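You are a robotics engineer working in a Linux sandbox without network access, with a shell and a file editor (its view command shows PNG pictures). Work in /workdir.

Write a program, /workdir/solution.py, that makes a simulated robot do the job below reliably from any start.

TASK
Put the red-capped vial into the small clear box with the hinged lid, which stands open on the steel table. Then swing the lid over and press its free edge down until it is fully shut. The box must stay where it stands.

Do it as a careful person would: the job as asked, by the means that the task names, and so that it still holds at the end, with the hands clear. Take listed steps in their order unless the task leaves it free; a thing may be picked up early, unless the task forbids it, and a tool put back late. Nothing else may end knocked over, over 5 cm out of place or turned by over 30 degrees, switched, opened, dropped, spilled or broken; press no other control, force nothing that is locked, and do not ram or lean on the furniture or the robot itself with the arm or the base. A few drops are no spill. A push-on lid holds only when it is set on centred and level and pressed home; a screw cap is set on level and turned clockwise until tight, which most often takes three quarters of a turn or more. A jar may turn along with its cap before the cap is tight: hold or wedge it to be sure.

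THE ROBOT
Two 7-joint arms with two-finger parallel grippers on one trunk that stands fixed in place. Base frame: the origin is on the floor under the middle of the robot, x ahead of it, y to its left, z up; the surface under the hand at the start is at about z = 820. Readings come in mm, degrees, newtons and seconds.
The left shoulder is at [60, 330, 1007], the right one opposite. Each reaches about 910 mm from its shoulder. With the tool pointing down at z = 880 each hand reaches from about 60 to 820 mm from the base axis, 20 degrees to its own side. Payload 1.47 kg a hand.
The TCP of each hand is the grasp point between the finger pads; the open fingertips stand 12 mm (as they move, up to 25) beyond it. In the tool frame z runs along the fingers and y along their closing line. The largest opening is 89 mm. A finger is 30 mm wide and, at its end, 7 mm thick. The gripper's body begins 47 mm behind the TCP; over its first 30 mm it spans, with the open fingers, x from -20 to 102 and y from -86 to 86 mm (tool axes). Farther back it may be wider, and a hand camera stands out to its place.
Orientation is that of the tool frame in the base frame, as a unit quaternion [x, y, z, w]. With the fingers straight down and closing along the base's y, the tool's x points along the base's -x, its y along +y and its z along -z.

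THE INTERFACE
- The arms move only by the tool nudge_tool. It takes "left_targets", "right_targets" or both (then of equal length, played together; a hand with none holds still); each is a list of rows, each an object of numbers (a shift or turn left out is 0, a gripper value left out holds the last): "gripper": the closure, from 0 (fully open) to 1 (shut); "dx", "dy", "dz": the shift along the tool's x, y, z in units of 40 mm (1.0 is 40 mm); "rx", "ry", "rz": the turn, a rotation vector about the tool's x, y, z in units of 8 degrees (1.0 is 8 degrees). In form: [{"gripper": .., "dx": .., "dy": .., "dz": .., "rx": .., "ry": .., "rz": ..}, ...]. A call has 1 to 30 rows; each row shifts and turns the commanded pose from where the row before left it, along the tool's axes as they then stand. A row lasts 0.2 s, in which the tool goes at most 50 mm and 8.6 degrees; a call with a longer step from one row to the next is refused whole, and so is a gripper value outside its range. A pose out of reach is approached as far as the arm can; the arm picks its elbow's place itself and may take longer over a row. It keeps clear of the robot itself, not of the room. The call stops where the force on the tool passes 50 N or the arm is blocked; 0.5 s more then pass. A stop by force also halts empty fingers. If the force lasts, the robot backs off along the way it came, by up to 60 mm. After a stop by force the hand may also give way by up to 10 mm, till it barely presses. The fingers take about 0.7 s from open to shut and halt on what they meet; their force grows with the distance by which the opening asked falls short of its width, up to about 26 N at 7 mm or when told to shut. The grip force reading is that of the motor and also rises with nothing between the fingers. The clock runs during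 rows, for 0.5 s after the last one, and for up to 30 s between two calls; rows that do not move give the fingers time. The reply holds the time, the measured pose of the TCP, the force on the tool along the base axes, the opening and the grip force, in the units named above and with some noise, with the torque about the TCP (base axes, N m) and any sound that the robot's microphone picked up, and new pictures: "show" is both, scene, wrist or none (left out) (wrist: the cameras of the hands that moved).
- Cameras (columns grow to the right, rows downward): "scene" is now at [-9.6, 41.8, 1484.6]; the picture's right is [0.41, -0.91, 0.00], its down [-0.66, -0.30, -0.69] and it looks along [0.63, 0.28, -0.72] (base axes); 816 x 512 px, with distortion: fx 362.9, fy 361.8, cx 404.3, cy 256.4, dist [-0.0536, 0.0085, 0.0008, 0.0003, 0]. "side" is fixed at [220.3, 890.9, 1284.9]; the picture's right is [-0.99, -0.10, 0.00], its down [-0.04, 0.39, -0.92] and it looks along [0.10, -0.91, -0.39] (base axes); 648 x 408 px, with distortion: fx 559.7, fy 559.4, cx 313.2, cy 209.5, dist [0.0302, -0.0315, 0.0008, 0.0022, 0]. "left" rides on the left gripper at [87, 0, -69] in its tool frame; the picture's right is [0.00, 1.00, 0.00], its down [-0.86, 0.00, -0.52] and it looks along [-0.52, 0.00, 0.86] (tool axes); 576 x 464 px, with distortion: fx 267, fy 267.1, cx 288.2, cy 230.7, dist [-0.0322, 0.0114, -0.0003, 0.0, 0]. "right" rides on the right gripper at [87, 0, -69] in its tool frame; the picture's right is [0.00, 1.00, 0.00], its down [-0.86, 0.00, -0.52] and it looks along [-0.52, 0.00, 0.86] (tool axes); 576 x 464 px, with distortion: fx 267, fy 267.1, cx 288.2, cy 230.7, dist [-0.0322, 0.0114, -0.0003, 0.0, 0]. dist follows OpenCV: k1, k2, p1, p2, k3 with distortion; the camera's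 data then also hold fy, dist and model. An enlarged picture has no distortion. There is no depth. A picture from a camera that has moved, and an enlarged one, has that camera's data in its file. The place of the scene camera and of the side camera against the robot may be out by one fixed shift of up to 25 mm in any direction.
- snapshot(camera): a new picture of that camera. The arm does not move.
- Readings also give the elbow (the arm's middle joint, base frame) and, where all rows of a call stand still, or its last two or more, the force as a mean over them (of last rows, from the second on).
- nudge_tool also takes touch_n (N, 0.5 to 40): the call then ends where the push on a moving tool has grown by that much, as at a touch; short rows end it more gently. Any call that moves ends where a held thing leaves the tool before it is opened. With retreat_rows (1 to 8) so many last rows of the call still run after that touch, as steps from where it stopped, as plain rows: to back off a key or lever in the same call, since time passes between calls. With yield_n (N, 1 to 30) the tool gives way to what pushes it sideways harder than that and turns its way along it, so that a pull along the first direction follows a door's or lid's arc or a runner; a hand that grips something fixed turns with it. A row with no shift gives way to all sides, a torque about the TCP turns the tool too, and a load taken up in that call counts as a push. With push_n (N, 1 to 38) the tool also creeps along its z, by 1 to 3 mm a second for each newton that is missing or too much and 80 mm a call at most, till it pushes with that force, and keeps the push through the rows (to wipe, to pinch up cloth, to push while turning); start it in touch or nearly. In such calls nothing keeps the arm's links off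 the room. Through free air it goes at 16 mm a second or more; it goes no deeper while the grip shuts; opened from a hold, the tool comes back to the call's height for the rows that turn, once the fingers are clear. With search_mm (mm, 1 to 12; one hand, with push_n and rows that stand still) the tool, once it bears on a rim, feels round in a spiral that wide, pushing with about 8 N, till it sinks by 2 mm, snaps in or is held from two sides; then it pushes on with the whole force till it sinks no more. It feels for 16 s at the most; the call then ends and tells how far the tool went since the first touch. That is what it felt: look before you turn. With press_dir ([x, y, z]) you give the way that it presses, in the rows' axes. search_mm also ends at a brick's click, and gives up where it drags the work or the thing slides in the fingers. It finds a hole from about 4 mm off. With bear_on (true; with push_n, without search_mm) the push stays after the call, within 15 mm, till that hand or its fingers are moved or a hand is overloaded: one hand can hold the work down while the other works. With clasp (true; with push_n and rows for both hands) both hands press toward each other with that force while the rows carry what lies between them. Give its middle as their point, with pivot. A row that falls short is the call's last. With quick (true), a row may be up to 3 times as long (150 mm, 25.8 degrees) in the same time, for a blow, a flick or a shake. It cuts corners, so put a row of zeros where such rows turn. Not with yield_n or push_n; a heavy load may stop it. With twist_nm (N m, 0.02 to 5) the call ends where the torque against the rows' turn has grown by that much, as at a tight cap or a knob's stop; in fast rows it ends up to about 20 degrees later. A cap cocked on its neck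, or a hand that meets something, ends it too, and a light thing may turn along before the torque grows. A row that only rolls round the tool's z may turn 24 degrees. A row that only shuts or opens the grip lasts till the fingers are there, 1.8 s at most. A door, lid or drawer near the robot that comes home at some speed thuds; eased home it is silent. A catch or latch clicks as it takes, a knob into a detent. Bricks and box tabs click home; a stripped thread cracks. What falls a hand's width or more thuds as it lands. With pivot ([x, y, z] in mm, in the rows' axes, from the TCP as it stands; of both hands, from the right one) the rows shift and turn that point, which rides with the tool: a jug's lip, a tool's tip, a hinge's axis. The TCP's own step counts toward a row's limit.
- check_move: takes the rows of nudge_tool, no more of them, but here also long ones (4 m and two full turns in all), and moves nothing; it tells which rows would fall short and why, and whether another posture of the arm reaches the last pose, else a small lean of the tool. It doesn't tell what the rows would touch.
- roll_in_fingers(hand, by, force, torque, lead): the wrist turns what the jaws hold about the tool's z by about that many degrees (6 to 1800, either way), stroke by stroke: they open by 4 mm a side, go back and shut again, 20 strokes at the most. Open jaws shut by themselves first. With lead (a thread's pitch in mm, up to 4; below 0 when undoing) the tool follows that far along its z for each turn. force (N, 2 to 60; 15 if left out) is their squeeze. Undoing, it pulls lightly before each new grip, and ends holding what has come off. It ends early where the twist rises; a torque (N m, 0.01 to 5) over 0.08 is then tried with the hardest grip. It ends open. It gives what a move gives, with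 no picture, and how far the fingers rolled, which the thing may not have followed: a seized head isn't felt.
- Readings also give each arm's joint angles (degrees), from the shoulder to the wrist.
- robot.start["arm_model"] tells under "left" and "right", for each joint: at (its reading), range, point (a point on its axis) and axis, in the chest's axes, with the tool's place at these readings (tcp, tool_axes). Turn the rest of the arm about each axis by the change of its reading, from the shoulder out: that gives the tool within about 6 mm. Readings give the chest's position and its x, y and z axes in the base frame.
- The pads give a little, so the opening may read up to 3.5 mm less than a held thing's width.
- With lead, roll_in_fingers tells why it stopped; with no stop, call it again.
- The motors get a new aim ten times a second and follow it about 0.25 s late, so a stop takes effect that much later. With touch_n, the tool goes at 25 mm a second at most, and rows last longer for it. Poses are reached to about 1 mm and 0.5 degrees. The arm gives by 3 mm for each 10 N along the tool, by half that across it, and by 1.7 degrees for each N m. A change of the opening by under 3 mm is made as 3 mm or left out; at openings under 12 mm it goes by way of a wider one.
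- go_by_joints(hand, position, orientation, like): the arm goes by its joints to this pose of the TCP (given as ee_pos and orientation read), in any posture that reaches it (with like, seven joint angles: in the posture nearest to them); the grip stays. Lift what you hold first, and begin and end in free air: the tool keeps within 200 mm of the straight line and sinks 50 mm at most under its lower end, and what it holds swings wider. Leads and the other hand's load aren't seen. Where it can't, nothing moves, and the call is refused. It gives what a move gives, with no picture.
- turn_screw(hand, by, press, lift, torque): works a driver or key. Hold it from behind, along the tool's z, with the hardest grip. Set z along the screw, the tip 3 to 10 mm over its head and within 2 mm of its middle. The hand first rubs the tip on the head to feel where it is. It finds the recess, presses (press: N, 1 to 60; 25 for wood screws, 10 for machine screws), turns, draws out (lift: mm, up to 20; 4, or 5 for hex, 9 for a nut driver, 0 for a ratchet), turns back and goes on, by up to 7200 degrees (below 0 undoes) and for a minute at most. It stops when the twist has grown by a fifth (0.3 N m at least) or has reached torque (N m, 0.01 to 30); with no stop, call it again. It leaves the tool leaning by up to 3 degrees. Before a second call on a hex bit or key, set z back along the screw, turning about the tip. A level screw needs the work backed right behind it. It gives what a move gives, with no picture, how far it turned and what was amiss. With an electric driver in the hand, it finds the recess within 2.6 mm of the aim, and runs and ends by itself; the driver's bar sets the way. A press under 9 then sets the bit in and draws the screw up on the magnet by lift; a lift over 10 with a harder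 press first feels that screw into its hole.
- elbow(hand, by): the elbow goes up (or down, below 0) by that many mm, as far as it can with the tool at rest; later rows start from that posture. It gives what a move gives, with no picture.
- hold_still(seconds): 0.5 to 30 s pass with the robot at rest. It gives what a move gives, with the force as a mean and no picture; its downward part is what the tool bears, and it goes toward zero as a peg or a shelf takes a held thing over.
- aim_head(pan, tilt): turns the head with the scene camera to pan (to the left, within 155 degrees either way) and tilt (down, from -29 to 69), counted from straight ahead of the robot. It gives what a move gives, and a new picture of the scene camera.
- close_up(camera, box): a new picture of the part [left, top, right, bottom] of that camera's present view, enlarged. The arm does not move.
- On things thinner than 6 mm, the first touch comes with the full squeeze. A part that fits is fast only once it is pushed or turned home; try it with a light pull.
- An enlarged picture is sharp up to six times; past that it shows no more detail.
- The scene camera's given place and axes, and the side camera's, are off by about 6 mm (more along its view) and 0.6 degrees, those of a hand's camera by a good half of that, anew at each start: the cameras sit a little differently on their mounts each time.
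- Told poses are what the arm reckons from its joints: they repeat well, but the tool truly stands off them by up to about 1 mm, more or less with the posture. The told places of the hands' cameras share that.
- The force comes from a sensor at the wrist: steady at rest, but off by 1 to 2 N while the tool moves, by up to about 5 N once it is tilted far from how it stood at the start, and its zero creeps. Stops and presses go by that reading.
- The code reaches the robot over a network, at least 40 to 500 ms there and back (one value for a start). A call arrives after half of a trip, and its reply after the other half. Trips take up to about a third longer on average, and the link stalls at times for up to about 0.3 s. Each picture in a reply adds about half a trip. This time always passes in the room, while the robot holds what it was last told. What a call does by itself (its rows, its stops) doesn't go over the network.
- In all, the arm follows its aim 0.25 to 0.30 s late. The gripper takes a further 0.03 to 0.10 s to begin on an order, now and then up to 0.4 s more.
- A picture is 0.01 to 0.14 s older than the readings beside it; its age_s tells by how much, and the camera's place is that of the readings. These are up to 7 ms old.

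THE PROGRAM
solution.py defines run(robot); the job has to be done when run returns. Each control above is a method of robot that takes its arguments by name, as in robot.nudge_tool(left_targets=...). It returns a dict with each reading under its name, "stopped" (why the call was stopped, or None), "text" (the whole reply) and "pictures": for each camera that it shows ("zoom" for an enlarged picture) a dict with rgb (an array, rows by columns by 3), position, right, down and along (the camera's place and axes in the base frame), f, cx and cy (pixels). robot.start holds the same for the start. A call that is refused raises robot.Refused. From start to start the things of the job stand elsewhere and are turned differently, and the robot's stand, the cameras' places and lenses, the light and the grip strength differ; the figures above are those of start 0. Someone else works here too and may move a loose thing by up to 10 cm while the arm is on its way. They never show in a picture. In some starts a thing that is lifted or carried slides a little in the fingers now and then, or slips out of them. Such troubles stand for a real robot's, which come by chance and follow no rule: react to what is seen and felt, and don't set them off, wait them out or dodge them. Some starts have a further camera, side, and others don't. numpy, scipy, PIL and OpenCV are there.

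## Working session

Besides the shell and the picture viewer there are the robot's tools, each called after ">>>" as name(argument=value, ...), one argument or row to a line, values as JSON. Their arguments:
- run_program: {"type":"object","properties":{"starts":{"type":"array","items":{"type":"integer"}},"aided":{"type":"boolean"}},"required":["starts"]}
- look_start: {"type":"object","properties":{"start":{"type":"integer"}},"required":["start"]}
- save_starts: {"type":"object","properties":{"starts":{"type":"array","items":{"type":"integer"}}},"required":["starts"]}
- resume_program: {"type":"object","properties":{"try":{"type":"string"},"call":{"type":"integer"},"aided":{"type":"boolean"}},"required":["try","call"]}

Start 0 reads:
clock: 0.0
left_ee_pos: [372.2, 480.0, 1163.1]
left_orientation: [0.0, 1.0, 0.0, 0.0]
left_contact_force: [0.0, 0.0, 0.0]
left_torque: [0.0, 0.0, 0.0]
left_width: 88.8
left_gripper_force: 0.0
left_joint angles: [-46.7, -23.4, 15.2, 106.4, 6.0, 96.2, 147.9]
left_elbow: [22.1, 270.0, 1296.0]
right_ee_pos: [389.2, 44.2, 1088.3]
right_orientation: [0.001, 1.0, 0.0, 0.001]
right_contact_force: [0.0, 0.0, 0.0]
right_torque: [0.0, 0.0, 0.0]
right_width: 88.8
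right_gripper_force: 0.1
right_joint angles: [43.6, 4.1, 5.3, 92.1, -0.4, 83.7, -130.9]
right_elbow: [109.9, -276.0, 1294.9]
chest position: [0.1, -0.0, 1006.9]
chest axes: [[1.0, 0.0, 0.0], [0.0, 1.0, 0.0], [0.0, 0.0, 1.0]]
head pan, tilt: [24.3, 46.5]
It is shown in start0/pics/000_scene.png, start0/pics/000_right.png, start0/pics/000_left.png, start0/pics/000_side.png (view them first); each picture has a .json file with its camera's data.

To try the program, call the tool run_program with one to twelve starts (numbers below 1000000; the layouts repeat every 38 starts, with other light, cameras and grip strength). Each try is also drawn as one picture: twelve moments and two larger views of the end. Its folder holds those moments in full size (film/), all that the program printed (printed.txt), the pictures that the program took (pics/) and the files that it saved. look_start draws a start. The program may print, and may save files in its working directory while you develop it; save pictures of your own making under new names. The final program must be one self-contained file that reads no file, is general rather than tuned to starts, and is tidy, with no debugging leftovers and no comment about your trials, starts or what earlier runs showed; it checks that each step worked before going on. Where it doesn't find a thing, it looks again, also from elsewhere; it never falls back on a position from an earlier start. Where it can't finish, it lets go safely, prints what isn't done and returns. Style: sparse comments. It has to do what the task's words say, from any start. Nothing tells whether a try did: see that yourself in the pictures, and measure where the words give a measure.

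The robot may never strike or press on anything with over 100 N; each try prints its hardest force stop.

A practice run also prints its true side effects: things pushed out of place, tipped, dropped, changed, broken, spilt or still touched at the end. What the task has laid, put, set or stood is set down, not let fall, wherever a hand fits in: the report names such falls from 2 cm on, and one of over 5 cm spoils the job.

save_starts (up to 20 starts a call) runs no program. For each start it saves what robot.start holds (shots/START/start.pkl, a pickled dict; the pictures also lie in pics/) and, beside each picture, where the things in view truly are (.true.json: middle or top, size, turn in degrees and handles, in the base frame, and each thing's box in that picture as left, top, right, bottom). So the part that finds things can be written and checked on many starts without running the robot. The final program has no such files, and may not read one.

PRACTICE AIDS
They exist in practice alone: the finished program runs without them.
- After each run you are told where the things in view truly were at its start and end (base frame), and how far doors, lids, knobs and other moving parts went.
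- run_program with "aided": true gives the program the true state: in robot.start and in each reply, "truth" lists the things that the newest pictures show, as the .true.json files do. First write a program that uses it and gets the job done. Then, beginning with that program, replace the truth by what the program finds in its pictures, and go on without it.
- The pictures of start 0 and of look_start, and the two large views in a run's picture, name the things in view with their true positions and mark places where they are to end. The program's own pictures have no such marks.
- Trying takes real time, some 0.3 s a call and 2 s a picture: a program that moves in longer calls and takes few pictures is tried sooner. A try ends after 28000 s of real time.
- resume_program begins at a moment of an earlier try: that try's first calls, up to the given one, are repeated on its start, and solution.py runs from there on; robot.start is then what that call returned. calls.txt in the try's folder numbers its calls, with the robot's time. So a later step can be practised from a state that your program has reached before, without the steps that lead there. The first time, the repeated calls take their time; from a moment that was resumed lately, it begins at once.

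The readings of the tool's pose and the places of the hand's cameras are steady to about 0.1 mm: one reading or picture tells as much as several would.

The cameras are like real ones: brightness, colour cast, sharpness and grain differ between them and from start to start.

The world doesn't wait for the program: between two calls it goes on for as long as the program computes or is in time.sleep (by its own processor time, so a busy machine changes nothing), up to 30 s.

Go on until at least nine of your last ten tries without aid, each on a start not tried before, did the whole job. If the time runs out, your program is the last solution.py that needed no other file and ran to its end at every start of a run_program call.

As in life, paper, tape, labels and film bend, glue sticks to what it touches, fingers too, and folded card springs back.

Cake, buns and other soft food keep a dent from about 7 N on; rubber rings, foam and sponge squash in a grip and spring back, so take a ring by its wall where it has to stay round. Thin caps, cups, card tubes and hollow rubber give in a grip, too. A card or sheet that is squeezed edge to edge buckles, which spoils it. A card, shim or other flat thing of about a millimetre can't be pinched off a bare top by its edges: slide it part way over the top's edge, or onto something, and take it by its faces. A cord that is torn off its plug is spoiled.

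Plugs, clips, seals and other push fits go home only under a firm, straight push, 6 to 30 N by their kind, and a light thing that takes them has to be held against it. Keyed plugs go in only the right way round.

```bash
cd /workdir; ls -laR . | head -50; for f in start0/pics/*.json; do echo $f; cat $f; echo; done; nproc; free -g; python3 -c "import numpy, scipy, cv2, PIL; print(numpy.__version__, scipy.__version__, cv2.__version__, PIL.__version__)"; python3 --version; pip list 2>/dev/null
```

```text
.:
total 16
drwxr-xr-x  4 agent agent 4096 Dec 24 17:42 .
drwxr-xr-x 22 root  root  4096 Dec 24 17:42 ..
drwxr-xr-x  2 agent agent 4096 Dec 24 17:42 pics
drwxr-xr-x  3 agent agent 4096 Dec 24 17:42 start0

./pics:
total 8
drwxr-xr-x 2 agent agent 4096 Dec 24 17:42 .
drwxr-xr-x 4 agent agent 4096 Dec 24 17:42 ..

./start0:
total 12
drwxr-xr-x 3 agent agent 4096 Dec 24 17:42 .
drwxr-xr-x 4 agent agent 4096 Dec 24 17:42 ..
drwxr-xr-x 2 agent agent 4096 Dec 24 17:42 pics

./start0/pics:
total 1724
drwxr-xr-x 2 agent agent   4096 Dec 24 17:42 .
drwxr-xr-x 3 agent agent   4096 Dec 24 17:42 ..
-rw-r--r-- 1 agent agent    267 Jan  1  1970 000_left.json
-rw-r--r-- 1 agent agent 334693 Jan  1  1970 000_left.png
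-rw-r--r-- 1 agent agent    266 Jan  1  1970 000_right.json
-rw-r--r-- 1 agent agent 356813 Jan  1  1970 000_right.png
-rw-r--r-- 1 agent agent    272 Jan  1  1970 000_scene.json
-rw-r--r-- 1 agent agent 656849 Jan  1  1970 000_scene.png
-rw-r--r-- 1 agent agent    275 Jan  1  1970 000_side.json
-rw-r--r-- 1 agent agent 382423 Jan  1  1970 000_side.png
start0/pics/000_left.json
{"position": [285.3, 479.8, 1232.0], "right": [-0.0, 1.0, 0.0015], "down": [0.8555, -0.0007, 0.5177], "along": [0.5177, 0.0012, -0.8555], "f": 267.0, "cx": 288.2, "cy": 230.7, "fy": 267.1, "dist": [-0.0322, 0.0114, -0.0003, 0.0, 0], "model": "radial", "age_s": 0.023}
start0/pics/000_right.json
{"position": [302.3, 44.3, 1157.9], "right": [0.0021, 1.0, 0.0012], "down": [0.8551, -0.0023, 0.5185], "along": [0.5185, -0.0, -0.8551], "f": 267.0, "cx": 288.2, "cy": 230.7, "fy": 267.1, "dist": [-0.0322, 0.0114, -0.0003, 0.0, 0], "model": "radial", "age_s": 0.026}
start0/pics/000_scene.json
{"position": [-9.6, 41.8, 1484.6], "right": [0.4117, -0.9113, 0.0], "down": [-0.6606, -0.2985, -0.6889], "along": [0.6278, 0.2836, -0.7249], "f": 362.9, "cx": 404.3, "cy": 256.4, "fy": 361.8, "dist": [-0.0536, 0.0085, 0.0008, 0.0003, 0], "model": "radial", "age_s": 0.017}
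start0/pics/000_side.json
{"position": [220.3, 890.9, 1284.9], "right": [-0.9946, -0.1035, 0.0], "down": [-0.0406, 0.3905, -0.9197], "along": [0.0952, -0.9148, -0.3926], "f": 559.7, "cx": 313.2, "cy": 209.5, "fy": 559.4, "dist": [0.0302, -0.0315, 0.0008, 0.0022, 0], "model": "radial", "age_s": 0.069}
2
               total        used        free      shared  buff/cache   available
Mem:               3           0           3           0           0           3
Swap:              0           0           0
2.3.5 1.16.1 4.12.0 12.3.0
Python 3.13.15
```

View /workdir/start0/pics/000_scene.png

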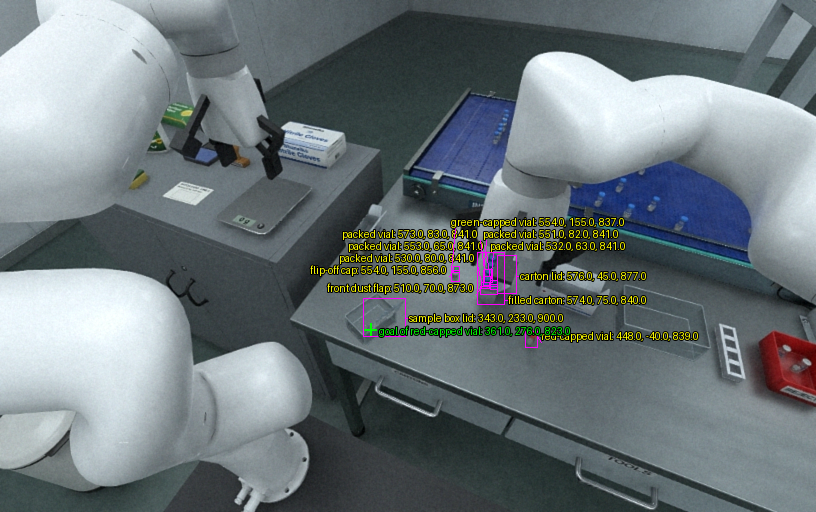

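View /workdir/start0/pics/000_right.png

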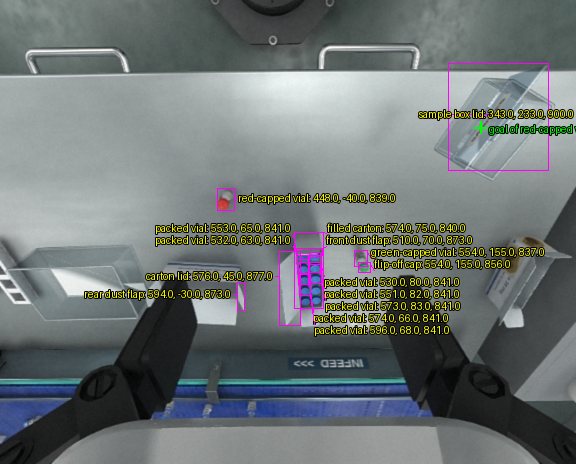

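View /workdir/start0/pics/000_left.png

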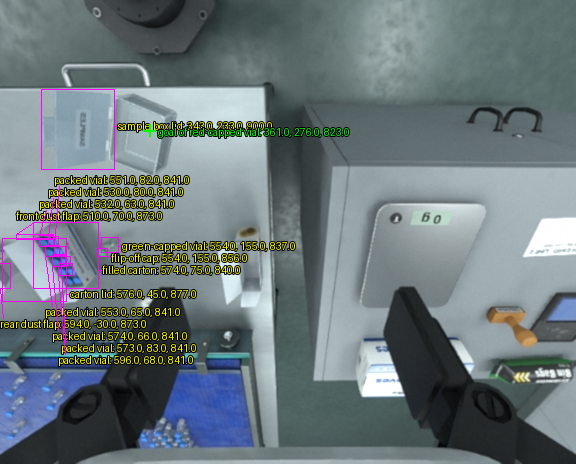

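View /workdir/start0/pics/000_side.png

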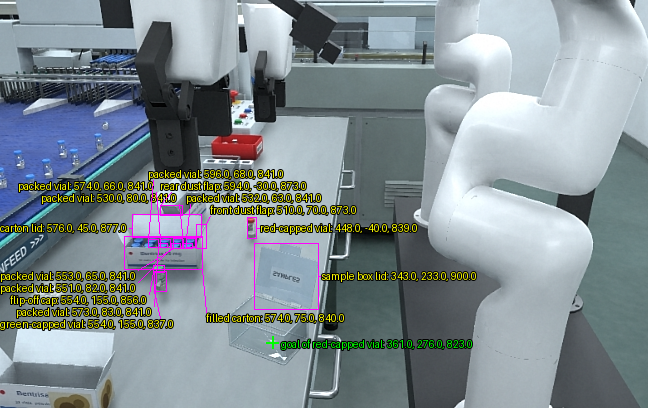

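>>> save_starts(
  starts=[0,1,2,3,4,5,6,7,8,9,10,11,12,13,14,15,16,17,18,19],
)

```text
shots/0: start.pkl, pics/000_scene.true.json, pics/000_right.true.json, pics/000_left.true.json, pics/000_side.true.json
shots/1: start.pkl, pics/000_scene.true.json, pics/000_right.true.json, pics/000_left.true.json, pics/000_side.true.json
shots/2: start.pkl, pics/000_scene.true.json, pics/000_right.true.json, pics/000_left.true.json, pics/000_side.true.json
shots/3: start.pkl, pics/000_scene.true.json, pics/000_right.true.json, pics/000_left.true.json, pics/000_side.true.json
shots/4: start.pkl, pics/000_scene.true.json, pics/000_right.true.json, pics/000_left.true.json, pics/000_side.true.json
shots/5: start.pkl, pics/000_scene.true.json, pics/000_right.true.json, pics/000_left.true.json, pics/000_side.true.json
shots/6: start.pkl, pics/000_scene.true.json, pics/000_right.true.json, pics/000_left.true.json, pics/000_side.true.json
shots/7: start.pkl, pics/000_scene.true.json, pics/000_right.true.json, pics/000_left.true.json, pics/000_side.true.json
shots/8: start.pkl, pics/000_scene.true.json, pics/000_right.true.json, pics/000_left.true.json, pics/000_side.true.json
shots/9: start.pkl, pics/000_scene.true.json, pics/000_right.true.json, pics/000_left.true.json, pics/000_side.true.json
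shots/10: start.pkl, pics/000_scene.true.json, pics/000_right.true.json, pics/000_left.true.json, pics/000_side.true.json
shots/11: start.pkl, pics/000_scene.true.json, pics/000_right.true.json, pics/000_left.true.json, pics/000_side.true.json
shots/12: start.pkl, pics/000_scene.true.json, pics/000_right.true.json, pics/000_left.true.json, pics/000_side.true.json
shots/13: start.pkl, pics/000_scene.true.json, pics/000_right.true.json, pics/000_left.true.json, pics/000_side.true.json
shots/14: start.pkl, pics/000_scene.true.json, pics/000_right.true.json, pics/000_left.true.json, pics/000_side.true.json
shots/15: start.pkl, pics/000_scene.true.json, pics/000_right.true.json, pics/000_left.true.json, pics/000_side.true.json
shots/16: start.pkl, pics/000_scene.true.json, pics/000_right.true.json, pics/000_left.true.json, pics/000_side.true.json
shots/17: start.pkl, pics/000_scene.true.json, pics/000_right.true.json, pics/000_left.true.json, pics/000_side.true.json
shots/18: start.pkl, pics/000_scene.true.json, pics/000_right.true.json, pics/000_left.true.json, pics/000_side.true.json
shots/19: start.pkl, pics/000_scene.true.json, pics/000_right.true.json, pics/000_left.true.json, pics/000_side.true.json
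```

```bash
cd /workdir; ls -R shots/0; for c in scene right left side; do cat shots/0/pics/000_$c.true.json; echo; echo; done | head -c 9000; python3 -c "
import pickle
s=pickle.load(open('shots/0/start.pkl','rb'))
for k,v in s.items():
    if k=='pictures':
        for c,p in v.items(): print(c,{a:(b if a!='rgb' else b.shape) for a,b in p.items()})
    else: print(k,repr(v))
"
```

```text
shots/0:
pics
start.pkl

shots/0/pics:
000_left.json
000_left.png
000_left.true.json
000_right.json
000_right.png
000_right.true.json
000_scene.json
000_scene.png
000_scene.true.json
000_side.json
000_side.png
000_side.true.json
{"time_s": 0.0, "things": [{"name": "red-capped vial", "centre": [448.0, -40.0, 839.0], "size": [16.0, 16.0, 38.0], "yaw": 67.0, "tilt": 0, "foot_top_z": [820.0, 858.0], "box": [525, 331, 537, 347]}, {"name": "lidded sample box", "top": [361.0, 276.0, 823.0], "size": [80.0, 55.0], "yaw": 157.0}, {"name": "sample box lid", "centre": [343.0, 233.0, 900.0], "handles": [[337.0, 221.0, 935.0]], "moves": "turns", "axis": [0.92, -0.4, 0.0], "pivot": [348.0, 245.0, 867.0], "now": 110.1, "shut_open": [0.0, 115.0], "box": [363, 298, 405, 336]}, {"name": "front dust flap", "centre": [510.0, 70.0, 873.0], "handles": [[505.0, 70.0, 883.0]], "moves": "turns", "axis": [0.07, -1.0, 0.0], "pivot": [515.0, 71.0, 860.0], "now": 112.0, "shut_open": [0.0, 150.0], "box": [480, 286, 497, 294]}, {"name": "carton lid", "centre": [576.0, 45.0, 877.0], "handles": [[577.0, 36.0, 890.0]], "moves": "turns", "axis": [1.0, 0.07, 0.0], "pivot": [575.0, 56.0, 862.0], "now": 125.0, "shut_open": [0.0, 165.0], "box": [497, 255, 516, 293]}, {"name": "packed vial", "centre": [532.0, 63.0, 841.0], "size": [16.0, 16.0, 38.0], "yaw": -75.0, "tilt": 0, "foot_top_z": [822.0, 860.0], "box": [490, 284,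 497, 289]}, {"name": "packed vial", "centre": [530.0, 80.0, 841.0], "size": [16.0, 16.0, 38.0], "yaw": 153.0, "tilt": 0, "foot_top_z": [822.0, 860.0], "box": [481, 282, 489, 288]}, {"name": "packed vial", "centre": [553.0, 65.0, 841.0], "size": [16.0, 16.0, 38.0], "yaw": -37.0, "tilt": 0, "foot_top_z": [822.0, 860.0], "box": [490, 280, 497, 286]}, {"name": "packed vial", "centre": [551.0, 82.0, 841.0], "size": [16.0, 16.0, 38.0], "yaw": 81.0, "tilt": 0, "foot_top_z": [822.0, 860.0], "box": [483, 276, 490, 285]}, {"name": "flip-off cap", "centre": [554.0, 155.0, 856.0], "size": [15.0, 15.0, 4.0], "yaw": -90.0, "tilt": 0, "foot_top_z": [854.0, 858.0], "box": [453, 266, 459, 272]}, {"name": "rear dust flap", "centre": [594.0, -30.0, 873.0], "handles": [[594.0, -24.0, 882.0]], "moves": "turns", "axis": [-1.0, 0.07, 0.0], "pivot": [593.0, -36.0, 860.0], "now": 118.0, "shut_open": [0.0, 150.0]}, {"name": "packed vial", "centre": [574.0, 66.0, 841.0], "size": [16.0, 16.0, 38.0], "yaw": 126.0, "tilt": 0, "foot_top_z": [822.0, 860.0]}, {"name": "packed vial", "centre": [573.0, 83.0, 841.0], "size": [16.0, 16.0, 38.0], "yaw": 39.0, "tilt": 0, "foot_top_z": [822.0, 860.0], "box": [484, 269, 492, 282]}, {"name": "filled carton", "centre": [574.0, 75.0, 840.0], "size": [38.0, 118.0, 41.0], "yaw": -86.0, "tilt": 0, "foot_top_z": [820.0, 861.0], "box": [477, 252, 504, 304]}, {"name": "green-capped vial", "centre": [554.0, 155.0, 837.0], "size": [16.0, 16.0, 34.0], "yaw": -90.0, "tilt": 0, "foot_top_z": [820.0, 854.0], "box": [451, 270, 459, 281]}, {"name": "packed vial", "centre": [596.0, 68.0, 841.0], "size": [16.0, 16.0, 38.0], "yaw": 77.0, "tilt": 0, "foot_top_z": [822.0, 860.0]}]}

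{"time_s": 0.0, "things": [{"name": "red-capped vial", "centre": [448.0, -40.0, 839.0], "size": [16.0, 16.0, 38.0], "yaw": 67.0, "tilt": 0, "foot_top_z": [820.0, 858.0], "box": [217, 188, 234, 210]}, {"name": "lidded sample box", "top": [361.0, 276.0, 823.0], "size": [80.0, 55.0], "yaw": 157.0}, {"name": "sample box lid", "centre": [343.0, 233.0, 900.0], "handles": [[337.0, 221.0, 935.0]], "moves": "turns", "axis": [0.92, -0.4, 0.0], "pivot": [348.0, 245.0, 867.0], "now": 110.1, "shut_open": [0.0, 115.0], "box": [448, 63, 548, 170]}, {"name": "front dust flap", "centre": [510.0, 70.0, 873.0], "handles": [[505.0, 70.0, 883.0]], "moves": "turns", "axis": [0.07, -1.0, 0.0], "pivot": [515.0, 71.0, 860.0], "now": 112.0, "shut_open": [0.0, 150.0], "box": [296, 248, 322, 255]}, {"name": "carton lid", "centre": [576.0, 45.0, 877.0], "handles": [[577.0, 36.0, 890.0]], "moves": "turns", "axis": [1.0, 0.07, 0.0], "pivot": [575.0, 56.0, 862.0], "now": 125.0, "shut_open": [0.0, 165.0], "box": [279, 251, 300, 325]}, {"name": "packed vial", "centre": [532.0, 63.0, 841.0], "size": [16.0, 16.0, 38.0], "yaw": -75.0, "tilt": 0, "foot_top_z": [822.0, 860.0], "box": [297, 255, 308, 262]}, {"name": "packed vial", "centre": [530.0, 80.0, 841.0], "size": [16.0, 16.0, 38.0], "yaw": 153.0, "tilt": 0, "foot_top_z": [822.0, 860.0], "box": [309, 252, 320, 262]}, {"name": "packed vial", "centre": [553.0, 65.0, 841.0], "size": [16.0, 16.0, 38.0], "yaw": -37.0, "tilt": 0, "foot_top_z": [822.0, 860.0], "box": [297, 259, 308, 273]}, {"name": "packed vial", "centre": [551.0, 82.0, 841.0], "size": [16.0, 16.0, 38.0], "yaw": 81.0, "tilt": 0, "foot_top_z": [822.0, 860.0], "box": [308, 257, 320, 272]}, {"name": "flip-off cap", "centre": [554.0, 155.0, 856.0], "size": [15.0, 15.0, 4.0], "yaw": -90.0, "tilt": 0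, "foot_top_z": [854.0, 858.0], "box": [358, 262, 370, 272]}, {"name": "rear dust flap", "centre": [594.0, -30.0, 873.0], "handles": [[594.0, -24.0, 882.0]], "moves": "turns", "axis": [-1.0, 0.07, 0.0], "pivot": [593.0, -36.0, 860.0], "now": 118.0, "shut_open": [0.0, 150.0], "box": [237, 282, 244, 310]}, {"name": "packed vial", "centre": [574.0, 66.0, 841.0], "size": [16.0, 16.0, 38.0], "yaw": 126.0, "tilt": 0, "foot_top_z": [822.0, 860.0], "box": [298, 262, 309, 284]}, {"name": "packed vial", "centre": [573.0, 83.0, 841.0], "size": [16.0, 16.0, 38.0], "yaw": 39.0, "tilt": 0, "foot_top_z": [822.0, 860.0], "box": [308, 264, 321, 283]}, {"name": "filled carton", "centre": [574.0, 75.0, 840.0], "size": [38.0, 118.0, 41.0], "yaw": -86.0, "tilt": 0, "foot_top_z": [820.0, 861.0], "box": [294, 232, 323, 308]}, {"name": "green-capped vial", "centre": [554.0, 155.0, 837.0], "size": [16.0, 16.0, 34.0], "yaw": -90.0, "tilt": 0, "foot_top_z": [820.0, 854.0], "box": [354, 250, 367, 266]}, {"name": "packed vial", "centre": [596.0, 68.0, 841.0], "size": [16.0, 16.0, 38.0], "yaw": 77.0, "tilt": 0, "foot_top_z": [822.0, 860.0], "box": [299, 274, 310, 295]}]}

{"time_s": 0.0, "things": [{"name": "red-capped vial", "centre": [448.0, -40.0, 839.0], "size": [16.0, 16.0, 38.0], "yaw": 67.0, "tilt": 0, "foot_top_z": [820.0, 858.0]}, {"name": "lidded sample box", "top": [361.0, 276.0, 823.0], "size": [80.0, 55.0], "yaw": 157.0}, {"name": "sample box lid", "centre": [343.0, 233.0, 900.0], "handles": [[337.0, 221.0, 935.0]], "moves": "turns", "axis": [0.92, -0.4, 0.0], "pivot": [348.0, 245.0, 867.0], "now": 110.1, "shut_open": [0.0, 115.0], "box": [41, 89, 114, 169]}, {"name": "front dust flap", "centre": [510.0, 70.0, 873.0], "handles": [[505.0, 70.0, 883.0]], "moves": "turns", "axis": [0.07, -1.0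, 0.0], "pivot": [515.0, 71.0, 860.0], "now": 112.0, "shut_open": [0.0, 150.0], "box": [16, 234, 53, 239]}, {"name": "carton lid", "centre": [576.0, 45.0, 877.0], "handles": [[577.0, 36.0, 890.0]], "moves": "turns", "axis": [1.0, 0.07, 0.0], "pivot": [575.0, 56.0, 862.0], "now": 125.0, "shut_open": [0.0, 165.0], "box": [2, 238, 66, 301]}, {"name": "packed vial", "centre": [532.0, 63.0, 841.0], "size": [16.0, 16.0, 38.0], "yaw": -75.0, "tilt": 0, "foot_top_z": [822.0, 860.0], "box": [39, 235, 53, 246]}, {"name": "packed vial", "centre": [530.0, 80.0, 841.0], "size": [16.0, 16.0, 38.0], "yaw": 153.0, "tilt": 0, "foot_top_z": [822.0, 860.0], "box": [48, 236, 58, 245]}, {"name": "packed vial", "centre": [553.0, 65.0, 841.0], "size": [16.0, 16.0, 38.0], "yaw": -37.0, "tilt": 0, "foot_top_z": [822.0, 860.0], "box": [45, 245, 59, 256]}, {"name": "packed vial", "centre": [551.0, 82.0, 841.0], "size": [16.0, 16.0, 38.0], "yaw": 81.0, "tilt": 0, "foot_top_z": [822.0, 860.0], "box": [54, 246, 65, 255]}, {"name": "flip-off cap", "centre": [554.0, 155.0, 856.0], "size": [15.0, 15.0, 4.0], "yaw": -90.0, "tilt": 0, "foot_top_z": [854.0, 858.0], "box": [97, 248, 107, 256]}, {"name": "rear dust flap", "centre": [594.0, -30.0, 873.0], "handles": [[594.0, -24.0, 882.0]], "moves": "turns", "axis": [-1.0, 0.07, 0.0], "pivot": [593.0, -36.0, 860.0], "now": 118.0, "shut_open": [0.0, 150.0], "box": [-3, 263, 10, 288]}, {"name": "packed vial", "centre": [574.0, 66.0, 841.0], "size": [16.0, 16.0, 38.0], "yaw": 126.0, "tilt": 0, "foot_top_z": [822.0, 860.0], "box": [52, 254, 65, 266]}, {"name": "packed vial", "centre": [573.0, 83.0, 841.0], "size": [16.0, 16.0, 38.0], "yaw": 39.0, "tilt": 0, "foot_top_z": [822.0, 860.0], "box": [61, 256, 70, 265]}, {"name": "filled carton", "centre": [574.0, 75.0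, 840.0], "size": [38.0, 118.0, 41.0], "yaw": -86.0, "tilt": 0, "foot_top_z": [820.0, 861.0], "box": [33, 222, 98, 288]}, {"name": "green-capped vial", "centre": [554.0, 155.0, 837.0], "size": [16.0, 16.0, 34.0], "yaw": -90.0, "tilt": 0, "foot_top_z": [820.0, 854.0], "box": [101, 237, 118, 252]}, {"name": "packed vial", "centre": [596.0, 68.0, 841.0], "size": [16.0, 16.0, 38.0], "yaw": 77.0, "tilt": 0, "foot_top_z": [822.0, 860.0], "box": [58, 263, 72, 275]}]}

{"time_s": 0.0, "things": [{"name": "red-capped vial", "centre": [448.0, -40.0, 839.0], "size": [16.0, 16.0, 38.0], "yaw": 67.0, "tilt": 0, "foot_top_z": [820.0, 858.0], "box": [247, 217, 256, 238]}, {"name": "lidded sample box", "top": [361.0, 276.0, 82stopped None
text 'clock: 0.0\nleft_ee_pos: [372.2, 480.0, 1163.1]\nleft_orientation: [0.0, 1.0, 0.0, 0.0]\nleft_contact_force: [0.0, 0.0, 0.0]\nleft_torque: [0.0, 0.0, 0.0]\nleft_width: 88.8\nleft_gripper_force: 0.0\nleft_joint angles: [-46.7, -23.4, 15.2, 106.4, 6.0, 96.2, 147.9]\nleft_elbow: [22.1, 270.0, 1296.0]\nright_ee_pos: [389.2, 44.2, 1088.3]\nright_orientation: [0.001, 1.0, 0.0, 0.001]\nright_contact_force: [0.0, 0.0, 0.0]\nright_torque: [0.0, 0.0, 0.0]\nright_width: 88.8\nright_gripper_force: 0.1\nright_joint angles: [43.6, 4.1, 5.3, 92.1, -0.4, 83.7, -130.9]\nright_elbow: [109.9, -276.0, 1294.9]\nchest position: [0.1, -0.0, 1006.9]\nchest axes: [[1.0, 0.0, 0.0], [0.0, 1.0, 0.0], [0.0, 0.0, 1.0]]\nhead pan, tilt: [24.3, 46.5]'
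clock 0.0
left_ee_pos [372.2, 480.0, 1163.1]
left_orientation [0.0, 1.0, 0.0, 0.0]
left_contact_force [0.0, 0.0, 0.0]
left_torque [0.0, 0.0, 0.0]
left_width 88.8
left_gripper_force 0.0
left_joint angles [-46.7, -23.4, 15.2, 106.4, 6.0, 96.2, 147.9]
left_elbow [22.1, 270.0, 1296.0]
right_ee_pos [389.2, 44.2, 1088.3]
right_orientation [0.001, 1.0, 0.0, 0.001]
right_contact_force [0.0, 0.0, 0.0]
right_torque [0.0, 0.0, 0.0]
right_width 88.8
right_gripper_force 0.1
right_joint angles [43.6, 4.1, 5.3, 92.1, -0.4, 83.7, -130.9]
right_elbow [109.9, -276.0, 1294.9]
chest position [0.1, -0.0, 1006.9]
chest axes [[1.0, 0.0, 0.0], [0.0, 1.0, 0.0], [0.0, 0.0, 1.0]]
head pan, tilt [24.3, 46.5]
scene {'position': array([  -9.6,   41.8, 1484.6]), 'right': array([ 0.4117, -0.9113,  0.    ]), 'down': array([-0.6606, -0.2985, -0.6889]), 'along': array([ 0.6278,  0.2836, -0.7249]), 'f': 362.9, 'cx': 404.3, 'cy': 256.4, 'fy': 361.8, 'dist': array([-0.0536,  0.0085,  0.0008,  0.0003,  0.    ]), 'model': 'radial', 'age_s': 0.017, 'rgb': (512, 816, 3)}
right {'position': array([ 302.3,   44.3, 1157.9]), 'right': array([0.0021, 1.    , 0.0012]), 'down': array([ 0.8551, -0.0023,  0.5185]), 'along': array([ 0.5185, -0.    , -0.8551]), 'f': 267.0, 'cx': 288.2, 'cy': 230.7, 'fy': 267.1, 'dist': array([-0.0322,  0.0114, -0.0003,  0.    ,  0.    ]), 'model': 'radial', 'age_s': 0.026, 'rgb': (464, 576, 3)}
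left {'position': array([ 285.3,  479.8, 1232. ]), 'right': array([-0.    ,  1.    ,  0.0015]), 'down': array([ 8.555e-01, -7.000e-04,  5.177e-01]), 'along': array([ 0.5177,  0.0012, -0.8555]), 'f': 267.0, 'cx': 288.2, 'cy': 230.7, 'fy': 267.1, 'dist': array([-0.0322,  0.0114, -0.0003,  0.    ,  0.    ]), 'model': 'radial', 'age_s': 0.023, 'rgb': (464, 576, 3)}
side {'position': array([ 220.3,  890.9, 1284.9]), 'right': array([-0.9946, -0.1035,  0.    ]), 'down': array([-0.0406,  0.3905, -0.9197]), 'along': array([ 0.0952, -0.9148, -0.3926]), 'f': 559.7, 'cx': 313.2, 'cy': 209.5, 'fy': 559.4, 'dist': array([ 0.0302, -0.0315,  0.0008,  0.0022,  0.    ]), 'model': 'radial', 'age_s': 0.069, 'rgb': (408, 648, 3)}
arm_model {'left': {'at': [-46.7, -23.37, 15.15, 106.39, 5.98, 96.22, 147.9], 'range': [[-175.0, 175.0], [-116.0, 118.0], [-175.0, 175.0], [-3.0, 181.0], [-175.0, 175.0], [-95.0, 178.0], [-175.0, 175.0]], 'point': [[60.0, 330.0, 0.0], [60.0, 330.0, 0.0], [-19.7, 245.4, 269.0], [22.2, 269.8, 289.1], [307.8, 439.4, 402.8], [307.8, 439.4, 402.8], [372.2, 479.8, 305.8]], 'axis': [[0.0, 0.0, -1.0], [-0.7278, 0.6858, 0.0], [0.2721, 0.2887, -0.9179], [-0.538, 0.8366, 0.1037], [-0.8422, -0.5281, -0.1084], [-0.5313, 0.8472, 0.0001], [0.0, -0.0002, 1.0]], 'slides': [False, False, False, False, False, False, False], 'tcp': [372.2, 479.9, 156.0], 'tool_axes': [[-1.0, 0.0002, 0.0], [0.0002, 1.0, 0.0002], [0.0, 0.0002, -1.0]]}, 'right': {'at': [43.61, 4.13, 5.32, 92.12, -0.43, 83.72, -130.93], 'range': [[-175.0, 175.0], [-116.0, 118.0], [-175.0, 175.0], [-3.0, 181.0], [-175.0, 175.0], [-95.0, 178.0], [-175.0, 175.0]], 'point': [[60.0, -330.0, 0.0], [60.0, -330.0, 0.0], [75.3, -315.4, 292.2], [109.7, -276.0, 288.5], [339.2, -13.2, 328.3], [339.2, -13.2, 328.3], [389.2, 44.2, 231.4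]], 'axis': [[0.0, 0.0, 1.0], [-0.6897, 0.7241, 0.0], [0.0522, 0.0497, 0.9974], [-0.7537, 0.6572, 0.0067], [0.6528, 0.7497, -0.1086], [-0.7543, 0.6566, -0.0008], [0.0011, 0.0001, -1.0]], 'slides': [False, False, False, False, False, False, False], 'tcp': [389.3, 44.2, 81.6], 'tool_axes': [[-1.0, 0.002, -0.0011], [0.002, 1.0, 0.0001], [0.0011, 0.0001, -1.0]]}}
```

>>> save_starts(
  starts=[20,21,22,23,24,25,26,27,28,29,30,31,32,33,34,35,36,37],
)

```text
shots/20: start.pkl, pics/000_scene.true.json, pics/000_right.true.json, pics/000_left.true.json, pics/000_side.true.json
shots/21: start.pkl, pics/000_scene.true.json, pics/000_right.true.json, pics/000_left.true.json, pics/000_side.true.json
shots/22: start.pkl, pics/000_scene.true.json, pics/000_right.true.json, pics/000_left.true.json, pics/000_side.true.json
shots/23: start.pkl, pics/000_scene.true.json, pics/000_right.true.json, pics/000_left.true.json, pics/000_side.true.json
shots/24: start.pkl, pics/000_scene.true.json, pics/000_right.true.json, pics/000_left.true.json, pics/000_side.true.json
shots/25: start.pkl, pics/000_scene.true.json, pics/000_right.true.json, pics/000_left.true.json, pics/000_side.true.json
shots/26: start.pkl, pics/000_scene.true.json, pics/000_right.true.json, pics/000_left.true.json, pics/000_side.true.json
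shots/27: start.pkl, pics/000_scene.true.json, pics/000_right.true.json, pics/000_left.true.json, pics/000_side.true.json
shots/28: start.pkl, pics/000_scene.true.json, pics/000_right.true.json, pics/000_left.true.json, pics/000_side.true.json
shots/29: start.pkl, pics/000_scene.true.json, pics/000_right.true.json, pics/000_left.true.json, pics/000_side.true.json
shots/30: start.pkl, pics/000_scene.true.json, pics/000_right.true.json, pics/000_left.true.json, pics/000_side.true.json
shots/31: start.pkl, pics/000_scene.true.json, pics/000_right.true.json, pics/000_left.true.json, pics/000_side.true.json
shots/32: start.pkl, pics/000_scene.true.json, pics/000_right.true.json, pics/000_left.true.json, pics/000_side.true.json
shots/33: start.pkl, pics/000_scene.true.json, pics/000_right.true.json, pics/000_left.true.json, pics/000_side.true.json
shots/34: start.pkl, pics/000_scene.true.json, pics/000_right.true.json, pics/000_left.true.json, pics/000_side.true.json
shots/35: start.pkl, pics/000_scene.true.json, pics/000_right.true.json, pics/000_left.true.json, pics/000_side.true.json
shots/36: start.pkl, pics/000_scene.true.json, pics/000_right.true.json, pics/000_left.true.json, pics/000_side.true.json
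shots/37: start.pkl, pics/000_scene.true.json, pics/000_right.true.json, pics/000_left.true.json, pics/000_side.true.json
```

```bash
cd /workdir; mkdir -p dev; cat > dev/summ.py <<'E'
import pickle, json, glob, sys, numpy as np
for i in range(38):
    s=pickle.load(open(f'shots/{i}/start.pkl','rb'))
    t=json.load(open(f'shots/{i}/pics/000_scene.true.json'))['things']
    d={x['name']:x for x in t}
    v=d.get('red-capped vial'); b=d.get('lidded sample box'); l=d.get('sample box lid')
    print(i,'V',v and (v['centre'],v['size'],v['tilt']),'B',b and (b['top'],b['size'],b['yaw']),'L',l and (l['pivot'],l['axis'],l['now'],l['shut_open'],l['handles']))
    print('     L',s['left_ee_pos'],'R',s['right_ee_pos'],list(s['pictures']),s['head pan, tilt'],s['chest position'], sorted(set(d)-{'red-capped vial','lidded sample box','sample box lid','packed vial','front dust flap','rear dust flap','carton lid'}))
E
python3 dev/summ.py
```

```text
0 V ([448.0, -40.0, 839.0], [16.0, 16.0, 38.0], 0) B ([361.0, 276.0, 823.0], [80.0, 55.0], 157.0) L ([348.0, 245.0, 867.0], [0.92, -0.4, 0.0], 110.1, [0.0, 115.0], [[337.0, 221.0, 935.0]])
     L [372.2, 480.0, 1163.1] R [389.2, 44.2, 1088.3] ['scene', 'right', 'left', 'side'] [24.3, 46.5] [0.1, -0.0, 1006.9] ['filled carton', 'flip-off cap', 'green-capped vial']Traceback (most recent call last):
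  File "/workdir/dev/summ.py", line 7, in <module>
    print(i,'V',v and (v['centre'],v['size'],v['tilt']),'B',b and (b['top'],b['size'],b['yaw']),'L',l and (l['pivot'],l['axis'],l['now'],l['shut_open'],l['handles']))
                                                                   ~^^^^^^^
KeyError: 'top'
```

```bash
cd /workdir; cat > dev/summ.py <<'E'
import pickle, json, glob, sys, numpy as np
for i in range(38):
    s=pickle.load(open(f'shots/{i}/start.pkl','rb'))
    t=json.load(open(f'shots/{i}/pics/000_scene.true.json'))['things']
    d={x['name']:x for x in t}
    v=d.get('red-capped vial'); b=d.get('lidded sample box'); l=d.get('sample box lid')
    print(i,'V',v and (v['centre'],v['size'],v['tilt']),'B',b and {k:x for k,x in b.items() if k not in('name','box')},'L',l and (l['pivot'],l['axis'],l['now'],l['shut_open'],l['handles']))
    print('     L',s['left_ee_pos'],'R',s['right_ee_pos'],len(s['pictures']),s['head pan, tilt'], sorted(set(d)-{'red-capped vial','lidded sample box','sample box lid','packed vial','front dust flap','rear dust flap','carton lid','filled carton', 'flip-off cap', 'green-capped vial'}))
E
python3 dev/summ.py | sed 's/\.0\([],)]\)/\1/g'
```

```text
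0 V ([448, -40, 839], [16, 16, 38], 0) B {'top': [361, 276, 823], 'size': [80, 55], 'yaw': 157.0} L ([348, 245, 867], [0.92, -0.4, 0], 110.1, [0, 115], [[337, 221, 935]])
     L [372.2, 480, 1163.1] R [389.2, 44.2, 1088.3] 4 [24.3, 46.5] []
1 V ([531, -78, 839], [16, 16, 38], 0) B {'centre': [556, -18, 843], 'size': [90, 65, 46], 'yaw': 6, 'tilt': 0, 'foot_top_z': [820, 866]} L ([553, 15, 867], [-1, -0.1, 0], 110.1, [0, 115], [[550, 41, 935]])
     L [368.7, 131.8, 1162.7] R [341.5, -191.3, 1165.4] 4 [3, 59.7] []
2 V ([539, -215, 839], [16, 16, 38], 0) B {'centre': [458, 289, 843], 'size': [90, 65, 46], 'yaw': 13, 'tilt': 0, 'foot_top_z': [820, 866]} L ([450, 321, 867], [-0.97, -0.23, 0], 110.1, [0, 115], [[444, 347, 935]])
     L [307.4, 345.6, 1156.7] R [462.2, 21.4, 1101.2] 4 [12.2, 39.3] ['empty carton']
3 V ([312, -179, 839], [16, 16, 38], 0) B {'centre': [354, 253, 843], 'size': [90, 65, 46], 'yaw': -88, 'tilt': 0, 'foot_top_z': [820, 866]} L ([387, 254, 867], [-0.04, 1, 0], 110.1, [0, 115], [[413, 255, 935]])
     L [318, 336.4, 1172.4] R [388.8, 44.4, 1128.7] 4 [0.7, 67.6] []
4 V ([491, -165, 839], [16, 16, 38], 0) B {'centre': [416, -113, 843], 'size': [90, 65, 46], 'yaw': -93, 'tilt': 0, 'foot_top_z': [820, 866]} L ([449, -115, 867], [0.05, 1, 0], 110.1, [0, 115], [[475, -116, 935]])
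     L [319.5, 26.3, 1172.1] R [387, -253.2, 1105.1] 4 [-1.5, 54.9] ['capless vial', 'empty carton', 'reject tray', 'tool drawer', 'transparent box', 'vial rack']
5 V ([483, -167, 839], [16, 16, 38], 0) B {'centre': [511, 250, 843], 'size': [90, 65, 46], 'yaw': -102, 'tilt': 0, 'foot_top_z': [820, 866]} L ([544, 243, 867], [0.2, 0.98, 0], 110.1, [0, 115], [[569, 238, 935]])
     L [428.1, 438.3, 1097] R [319.6, -23.4, 1165.1] 4 [8.7, 53.5] ['kitchen scale', 'kitchen scale tare button', 'oil-stained carton']
6 V ([387, 74, 839], [16, 16, 38], 0) B {'centre': [439, 292, 843], 'size': [90, 65, 46], 'yaw': 41, 'tilt': 0, 'foot_top_z': [820, 866]} L ([417, 317, 867], [-0.76, -0.65, 0], 110.1, [0, 115], [[400, 337, 935]])
     L [358.4, 422.9, 1103] R [383.9, 75.4, 1093.5] 4 [7.5, 48.7] []
7 V ([465, 104, 839], [16, 16, 38], 0) B {'centre': [488, -21, 843], 'size': [90, 65, 46], 'yaw': 32, 'tilt': 0, 'foot_top_z': [820, 866]} L ([470, 7, 867], [-0.85, -0.53, 0], 110.1, [0, 115], [[457, 29, 935]])
     L [342.9, 188, 1121.5] R [367.2, -135.6, 1109.8] 4 [-7.8, 40.9] ['transparent box']
8 V ([413, -132, 839], [16, 16, 38], 0) B {'centre': [633, 229, 843], 'size': [90, 65, 46], 'yaw': -48, 'tilt': 0, 'foot_top_z': [820, 866]} L ([658, 251, 867], [-0.67, 0.75, 0], 110.1, [0, 115], [[677, 268, 935]])
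     L [378.8, 266, 1109.5] R [317.6, -39, 1137.6] 4 [13.1, 54.3] ['carton drawer']
9 V ([483, -14, 839], [16, 16, 38], 0) B {'top': [481, 273, 823], 'size': [80, 55], 'yaw': -23.0} L ([494, 304, 867], [-0.92, 0.39, 0], 110.1, [0, 115], [[504, 328, 935]])
     L [395.8, 520, 1111.2] R [462.6, 13.1, 1096.1] 4 [19.5, 46.9] ['empty carton', 'kitchen scale tare button']
10 V ([415, -124, 839], [16, 16, 38], 0) B {'centre': [430, 212, 843], 'size': [90, 65, 46], 'yaw': -43, 'tilt': 0, 'foot_top_z': [820, 866]} L ([453, 236, 867], [-0.73, 0.68, 0], 110.1, [0, 115], [[471, 255, 935]])
     L [356.7, 294.4, 1147.3] R [318.5, -34.7, 1139.4] 4 [1.6, 54.7] []
11 V ([573, 52, 839], [16, 16, 38], 0) B {'centre': [436, 287, 843], 'size': [90, 65, 46], 'yaw': -63, 'tilt': 0, 'foot_top_z': [820, 866]} L ([466, 302, 867], [-0.45, 0.89, 0], 110.1, [0, 115], [[489, 314, 935]])
     L [357, 532.1, 1136.5] R [316.4, 51.4, 1177.8] 4 [29, 38.8] ['kitchen scale tare button', 'oil-stained carton']
12 V ([465, -223, 839], [16, 16, 38], 0) B {'centre': [556, -13, 843], 'size': [90, 65, 46], 'yaw': -168, 'tilt': 0, 'foot_top_z': [820, 866]} L ([563, -46, 867], [0.98, 0.22, 0], 110.1, [0, 115], [[569, -71, 935]])
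     L [373.2, 118.5, 1118.7] R [352.2, -171.6, 1166.8] 4 [-9.1, 58.9] []
13 V ([521, -353, 839], [16, 16, 38], 0) B {'centre': [614, -104, 843], 'size': [90, 65, 46], 'yaw': -84, 'tilt': 0, 'foot_top_z': [820, 866]} L ([647, -101, 867], [-0.1, 0.99, 0], 110.1, [0, 115], [[673, -98, 935]])
     L [319.5, 24.7, 1147.8] R [392.1, -245.6, 1102.8] 4 [-29.1, 40.6] ['tool drawer']
14 V ([372, 20, 839], [16, 16, 38], 0) B {'centre': [456, 350, 843], 'size': [90, 65, 46], 'yaw': -8, 'tilt': 0, 'foot_top_z': [820, 866]} L ([461, 383, 867], [-0.99, 0.14, 0], 110.1, [0, 115], [[464, 409, 935]])
     L [364.8, 419.6, 1095.8] R [318.4, 39.3, 1149.3] 4 [34.1, 58.8] ['carton drawer', 'kitchen scale tare button']
15 V ([410, -73, 839], [16, 16, 38], 0) B {'centre': [408, 210, 843], 'size': [90, 65, 46], 'yaw': -95, 'tilt': 0, 'foot_top_z': [820, 866]} L ([441, 207, 867], [0.09, 1, 0], 110.1, [0, 115], [[467, 205, 935]])
     L [465.5, 449.1, 1095.3] R [319.2, 24.7, 1135.9] 4 [5.5, 42.7] ['kitchen scale', 'kitchen scale tare button', 'oil-stained carton']
16 V ([625, -53, 839], [16, 16, 38], 0) B {'centre': [485, -101, 843], 'size': [90, 65, 46], 'yaw': -176, 'tilt': 0, 'foot_top_z': [820, 866]} L ([487, -134, 867], [1, 0.07, 0], 110.1, [0, 115], [[489, -160, 935]])
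     L [387.7, 56.9, 1099.7] R [343.6, -187.3, 1171] 4 [-30.6, 42.8] ['carton drawer']
17 V ([513, 12, 839], [16, 16, 38], 0) B {'centre': [536, 255, 843], 'size': [90, 65, 46], 'yaw': -138, 'tilt': 0, 'foot_top_z': [820, 866]} L ([558, 230, 867], [0.74, 0.67, 0], 110.1, [0, 115], [[576, 211, 935]])
     L [386.4, 421, 1148.2] R [390.4, 23.3, 1158] 4 [21.1, 39.3] ['kitchen scale tare button']
18 V ([610, -90, 839], [16, 16, 38], 0) B {'centre': [536, 62, 843], 'size': [90, 65, 46], 'yaw': 171, 'tilt': 0, 'foot_top_z': [820, 866]} L ([531, 29, 867], [0.99, -0.16, 0], 110.1, [0, 115], [[527, 3, 935]])
     L [345.7, 184, 1175.6] R [430.3, -170.6, 1078.2] 4 [12, 47.9] ['empty carton', 'tool drawer', 'transparent box']
19 V ([515, 90, 839], [16, 16, 38], 0) B {'centre': [517, -16, 843], 'size': [90, 65, 46], 'yaw': -167, 'tilt': 0, 'foot_top_z': [820, 866]} L ([525, -49, 867], [0.97, 0.23, 0], 110.1, [0, 115], [[531, -74, 935]])
     L [372.4, 120.7, 1142.8] R [364.2, -144, 1112] 4 [-20.9, 58.8] []
20 V ([422, 74, 839], [16, 16, 38], 0) B {'centre': [531, -31, 843], 'size': [90, 65, 46], 'yaw': -59, 'tilt': 0, 'foot_top_z': [820, 866]} L ([560, -14, 867], [-0.52, 0.85, 0], 110.1, [0, 115], [[582, 0, 935]])
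     L [356.6, 161.9, 1135.1] R [359.7, -154.2, 1164.7] 4 [19.5, 43] []
21 V ([383, -106, 839], [16, 16, 38], 0) B {'centre': [455, 80, 843], 'size': [90, 65, 46], 'yaw': -17, 'tilt': 0, 'foot_top_z': [820, 866]} L ([465, 112, 867], [-0.96, 0.29, 0], 110.1, [0, 115], [[472, 137, 935]])
     L [341, 192.9, 1180.9] R [374.3, -113.9, 1109.2] 4 [-3.9, 54.1] ['empty carton', 'tool drawer', 'transparent box']
22 V ([401, 39, 839], [16, 16, 38], 0) B {'centre': [384, 132, 843], 'size': [90, 65, 46], 'yaw': 135, 'tilt': 0, 'foot_top_z': [820, 866]} L ([360, 108, 867], [0.71, -0.7, 0], 110.1, [0, 115], [[342, 90, 935]])
     L [360.4, 290.5, 1159] R [388.4, -50.2, 1090.1] 4 [15.9, 63.5] ['empty carton']
23 V ([448, -181, 839], [16, 16, 38], 0) B {'centre': [459, 170, 843], 'size': [90, 65, 46], 'yaw': 37, 'tilt': 0, 'foot_top_z': [820, 866]} L ([439, 197, 867], [-0.79, -0.61, 0], 110.1, [0, 115], [[423, 217, 935]])
     L [378.2, 267, 1096.1] R [458, -66.8, 1151.9] 4 [-11.7, 58.7] ['empty carton']
24 V ([419, 8, 839], [16, 16, 38], 0) B {'centre': [614, -54, 843], 'size': [90, 65, 46], 'yaw': -133, 'tilt': 0, 'foot_top_z': [820, 866]} L ([638, -77, 867], [0.68, 0.73, 0], 110.1, [0, 115], [[657, -95, 935]])
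     L [362.7, 147.7, 1176.6] R [355.3, -164.4, 1099.2] 4 [3.9, 42.9] ['tool drawer']
25 V ([531, -210, 839], [16, 16, 38], 0) B {'centre': [434, 178, 843], 'size': [90, 65, 46], 'yaw': 131, 'tilt': 0, 'foot_top_z': [820, 866]} L ([409, 156, 867], [0.66, -0.75, 0], 110.1, [0, 115], [[389, 139, 935]])
     L [369.1, 279.5, 1162.4] R [319.8, -20.5, 1155.2] 4 [4.6, 45.9] []
26 V ([419, 55, 839], [16, 16, 38], 0) B {'centre': [438, 247, 843], 'size': [90, 65, 46], 'yaw': 129, 'tilt': 0, 'foot_top_z': [820, 866]} L ([412, 226, 867], [0.63, -0.78, 0], 110.1, [0, 115], [[392, 209, 935]])
     L [325.3, 329.7, 1160.5] R [391.2, -14.5, 1136.2] 4 [2.9, 59] ['empty carton']
27 V ([544, -187, 839], [16, 16, 38], 0) B {'centre': [452, -51, 843], 'size': [90, 65, 46], 'yaw': 102, 'tilt': 0, 'foot_top_z': [820, 866]} L ([419, -58, 867], [0.2, -0.98, 0], 110.1, [0, 115], [[394, -63, 935]])
     L [458.1, 68.9, 1153.3] R [435.3, -277.9, 1113.9] 4 [-3.1, 57.3] ['transparent box']
28 V ([373, -158, 839], [16, 16, 38], 0) B {'centre': [606, 164, 843], 'size': [90, 65, 46], 'yaw': -47, 'tilt': 0, 'foot_top_z': [820, 866]} L ([631, 187, 867], [-0.68, 0.73, 0], 110.1, [0, 115], [[650, 204, 935]])
     L [338.4, 197.4, 1145] R [389, -47.8, 1082.6] 4 [-8, 47.1] ['carton drawer', 'empty carton']
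29 V ([387, -232, 839], [16, 16, 38], 0) B {'centre': [481, 4, 843], 'size': [90, 65, 46], 'yaw': 84, 'tilt': 0, 'foot_top_z': [820, 866]} L ([448, 8, 867], [-0.11, -0.99, 0], 110.1, [0, 115], [[422, 10, 935]])
     L [375.3, 110, 1162.9] R [341.4, -190.7, 1148.9] 4 [-14.1, 58.5] []
30 V ([452, -269, 839], [16, 16, 38], 0) B {'centre': [407, 288, 843], 'size': [90, 65, 46], 'yaw': -156, 'tilt': 0, 'foot_top_z': [820, 866]} L ([421, 257, 867], [0.91, 0.41, 0], 110.1, [0, 115], [[432, 234, 935]])
     L [367.1, 383.6, 1082.9] R [390.2, 34.9, 1111.5] 4 [9.7, 50.4] ['kitchen scale tare button']
31 V ([396, -27, 839], [16, 16, 38], 0) B {'centre': [358, -124, 843], 'size': [90, 65, 46], 'yaw': 126, 'tilt': 0, 'foot_top_z': [820, 866]} L ([331, -144, 867], [0.59, -0.81, 0], 110.1, [0, 115], [[310, -159, 935]])
     L [389.1, 42.9, 1056.8] R [313.9, -234.3, 1141.9] 4 [-12.8, 63] []
32 V ([359, 103, 839], [16, 16, 38], 0) B {'centre': [447, 47, 843], 'size': [90, 65, 46], 'yaw': -53, 'tilt': 0, 'foot_top_z': [820, 866]} L ([474, 67, 867], [-0.6, 0.8, 0], 110.1, [0, 115], [[494, 83, 935]])
     L [400.1, 285.1, 1145] R [370.6, -127.6, 1178.5] 4 [-1, 62.6] []
33 V ([432, -48, 839], [16, 16, 38], 0) B {'centre': [519, 42, 843], 'size': [90, 65, 46], 'yaw': 80, 'tilt': 0, 'foot_top_z': [820, 866]} L ([486, 48, 867], [-0.18, -0.98, 0], 110.1, [0, 115], [[460, 53, 935]])
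     L [366.3, 138.9, 1092.9] R [363.6, -145.5, 1113.1] 4 [-19.3, 48.6] []
34 V ([374, -124, 839], [16, 16, 38], 0) B {'centre': [344, 48, 843], 'size': [90, 65, 46], 'yaw': -148, 'tilt': 0, 'foot_top_z': [820, 866]} L ([362, 19, 867], [0.85, 0.52, 0], 110.1, [0, 115], [[375, -3, 935]])
     L [339.9, 194.2, 1182.9] R [368.1, -133.7, 1128.5] 4 [-12, 67.7] ['empty carton', 'transparent box']
35 V ([599, -259, 839], [16, 16, 38], 0) B {'centre': [516, 79, 843], 'size': [90, 65, 46], 'yaw': -39, 'tilt': 0, 'foot_top_z': [820, 866]} L ([537, 105, 867], [-0.78, 0.63, 0], 110.1, [0, 115], [[554, 125, 935]])
     L [351.3, 173.3, 1152.8] R [424.6, -184.2, 1082.3] 4 [9.6, 56.9] ['empty carton', 'tool drawer', 'transparent box', 'vial rack']
36 V ([489, -228, 839], [16, 16, 38], 0) B {'centre': [430, 207, 843], 'size': [90, 65, 46], 'yaw': -67, 'tilt': 0, 'foot_top_z': [820, 866]} L ([461, 220, 867], [-0.39, 0.92, 0], 110.1, [0, 115], [[485, 230, 935]])
     L [365.4, 284, 1079.6] R [387.1, -55.6, 1108.3] 4 [1.4, 57] []
37 V ([398, -238, 839], [16, 16, 38], 0) B {'centre': [426, 276, 843], 'size': [90, 65, 46], 'yaw': -132, 'tilt': 0, 'foot_top_z': [820, 866]} L ([451, 254, 867], [0.67, 0.75, 0], 110.1, [0, 115], [[470, 236, 935]])
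     L [398.7, 457.6, 1170.4] R [320.5, 11.8, 1186.1] 4 [-10.7, 65] ['kitchen scale', 'kitchen scale tare button', 'oil-stained carton']
```

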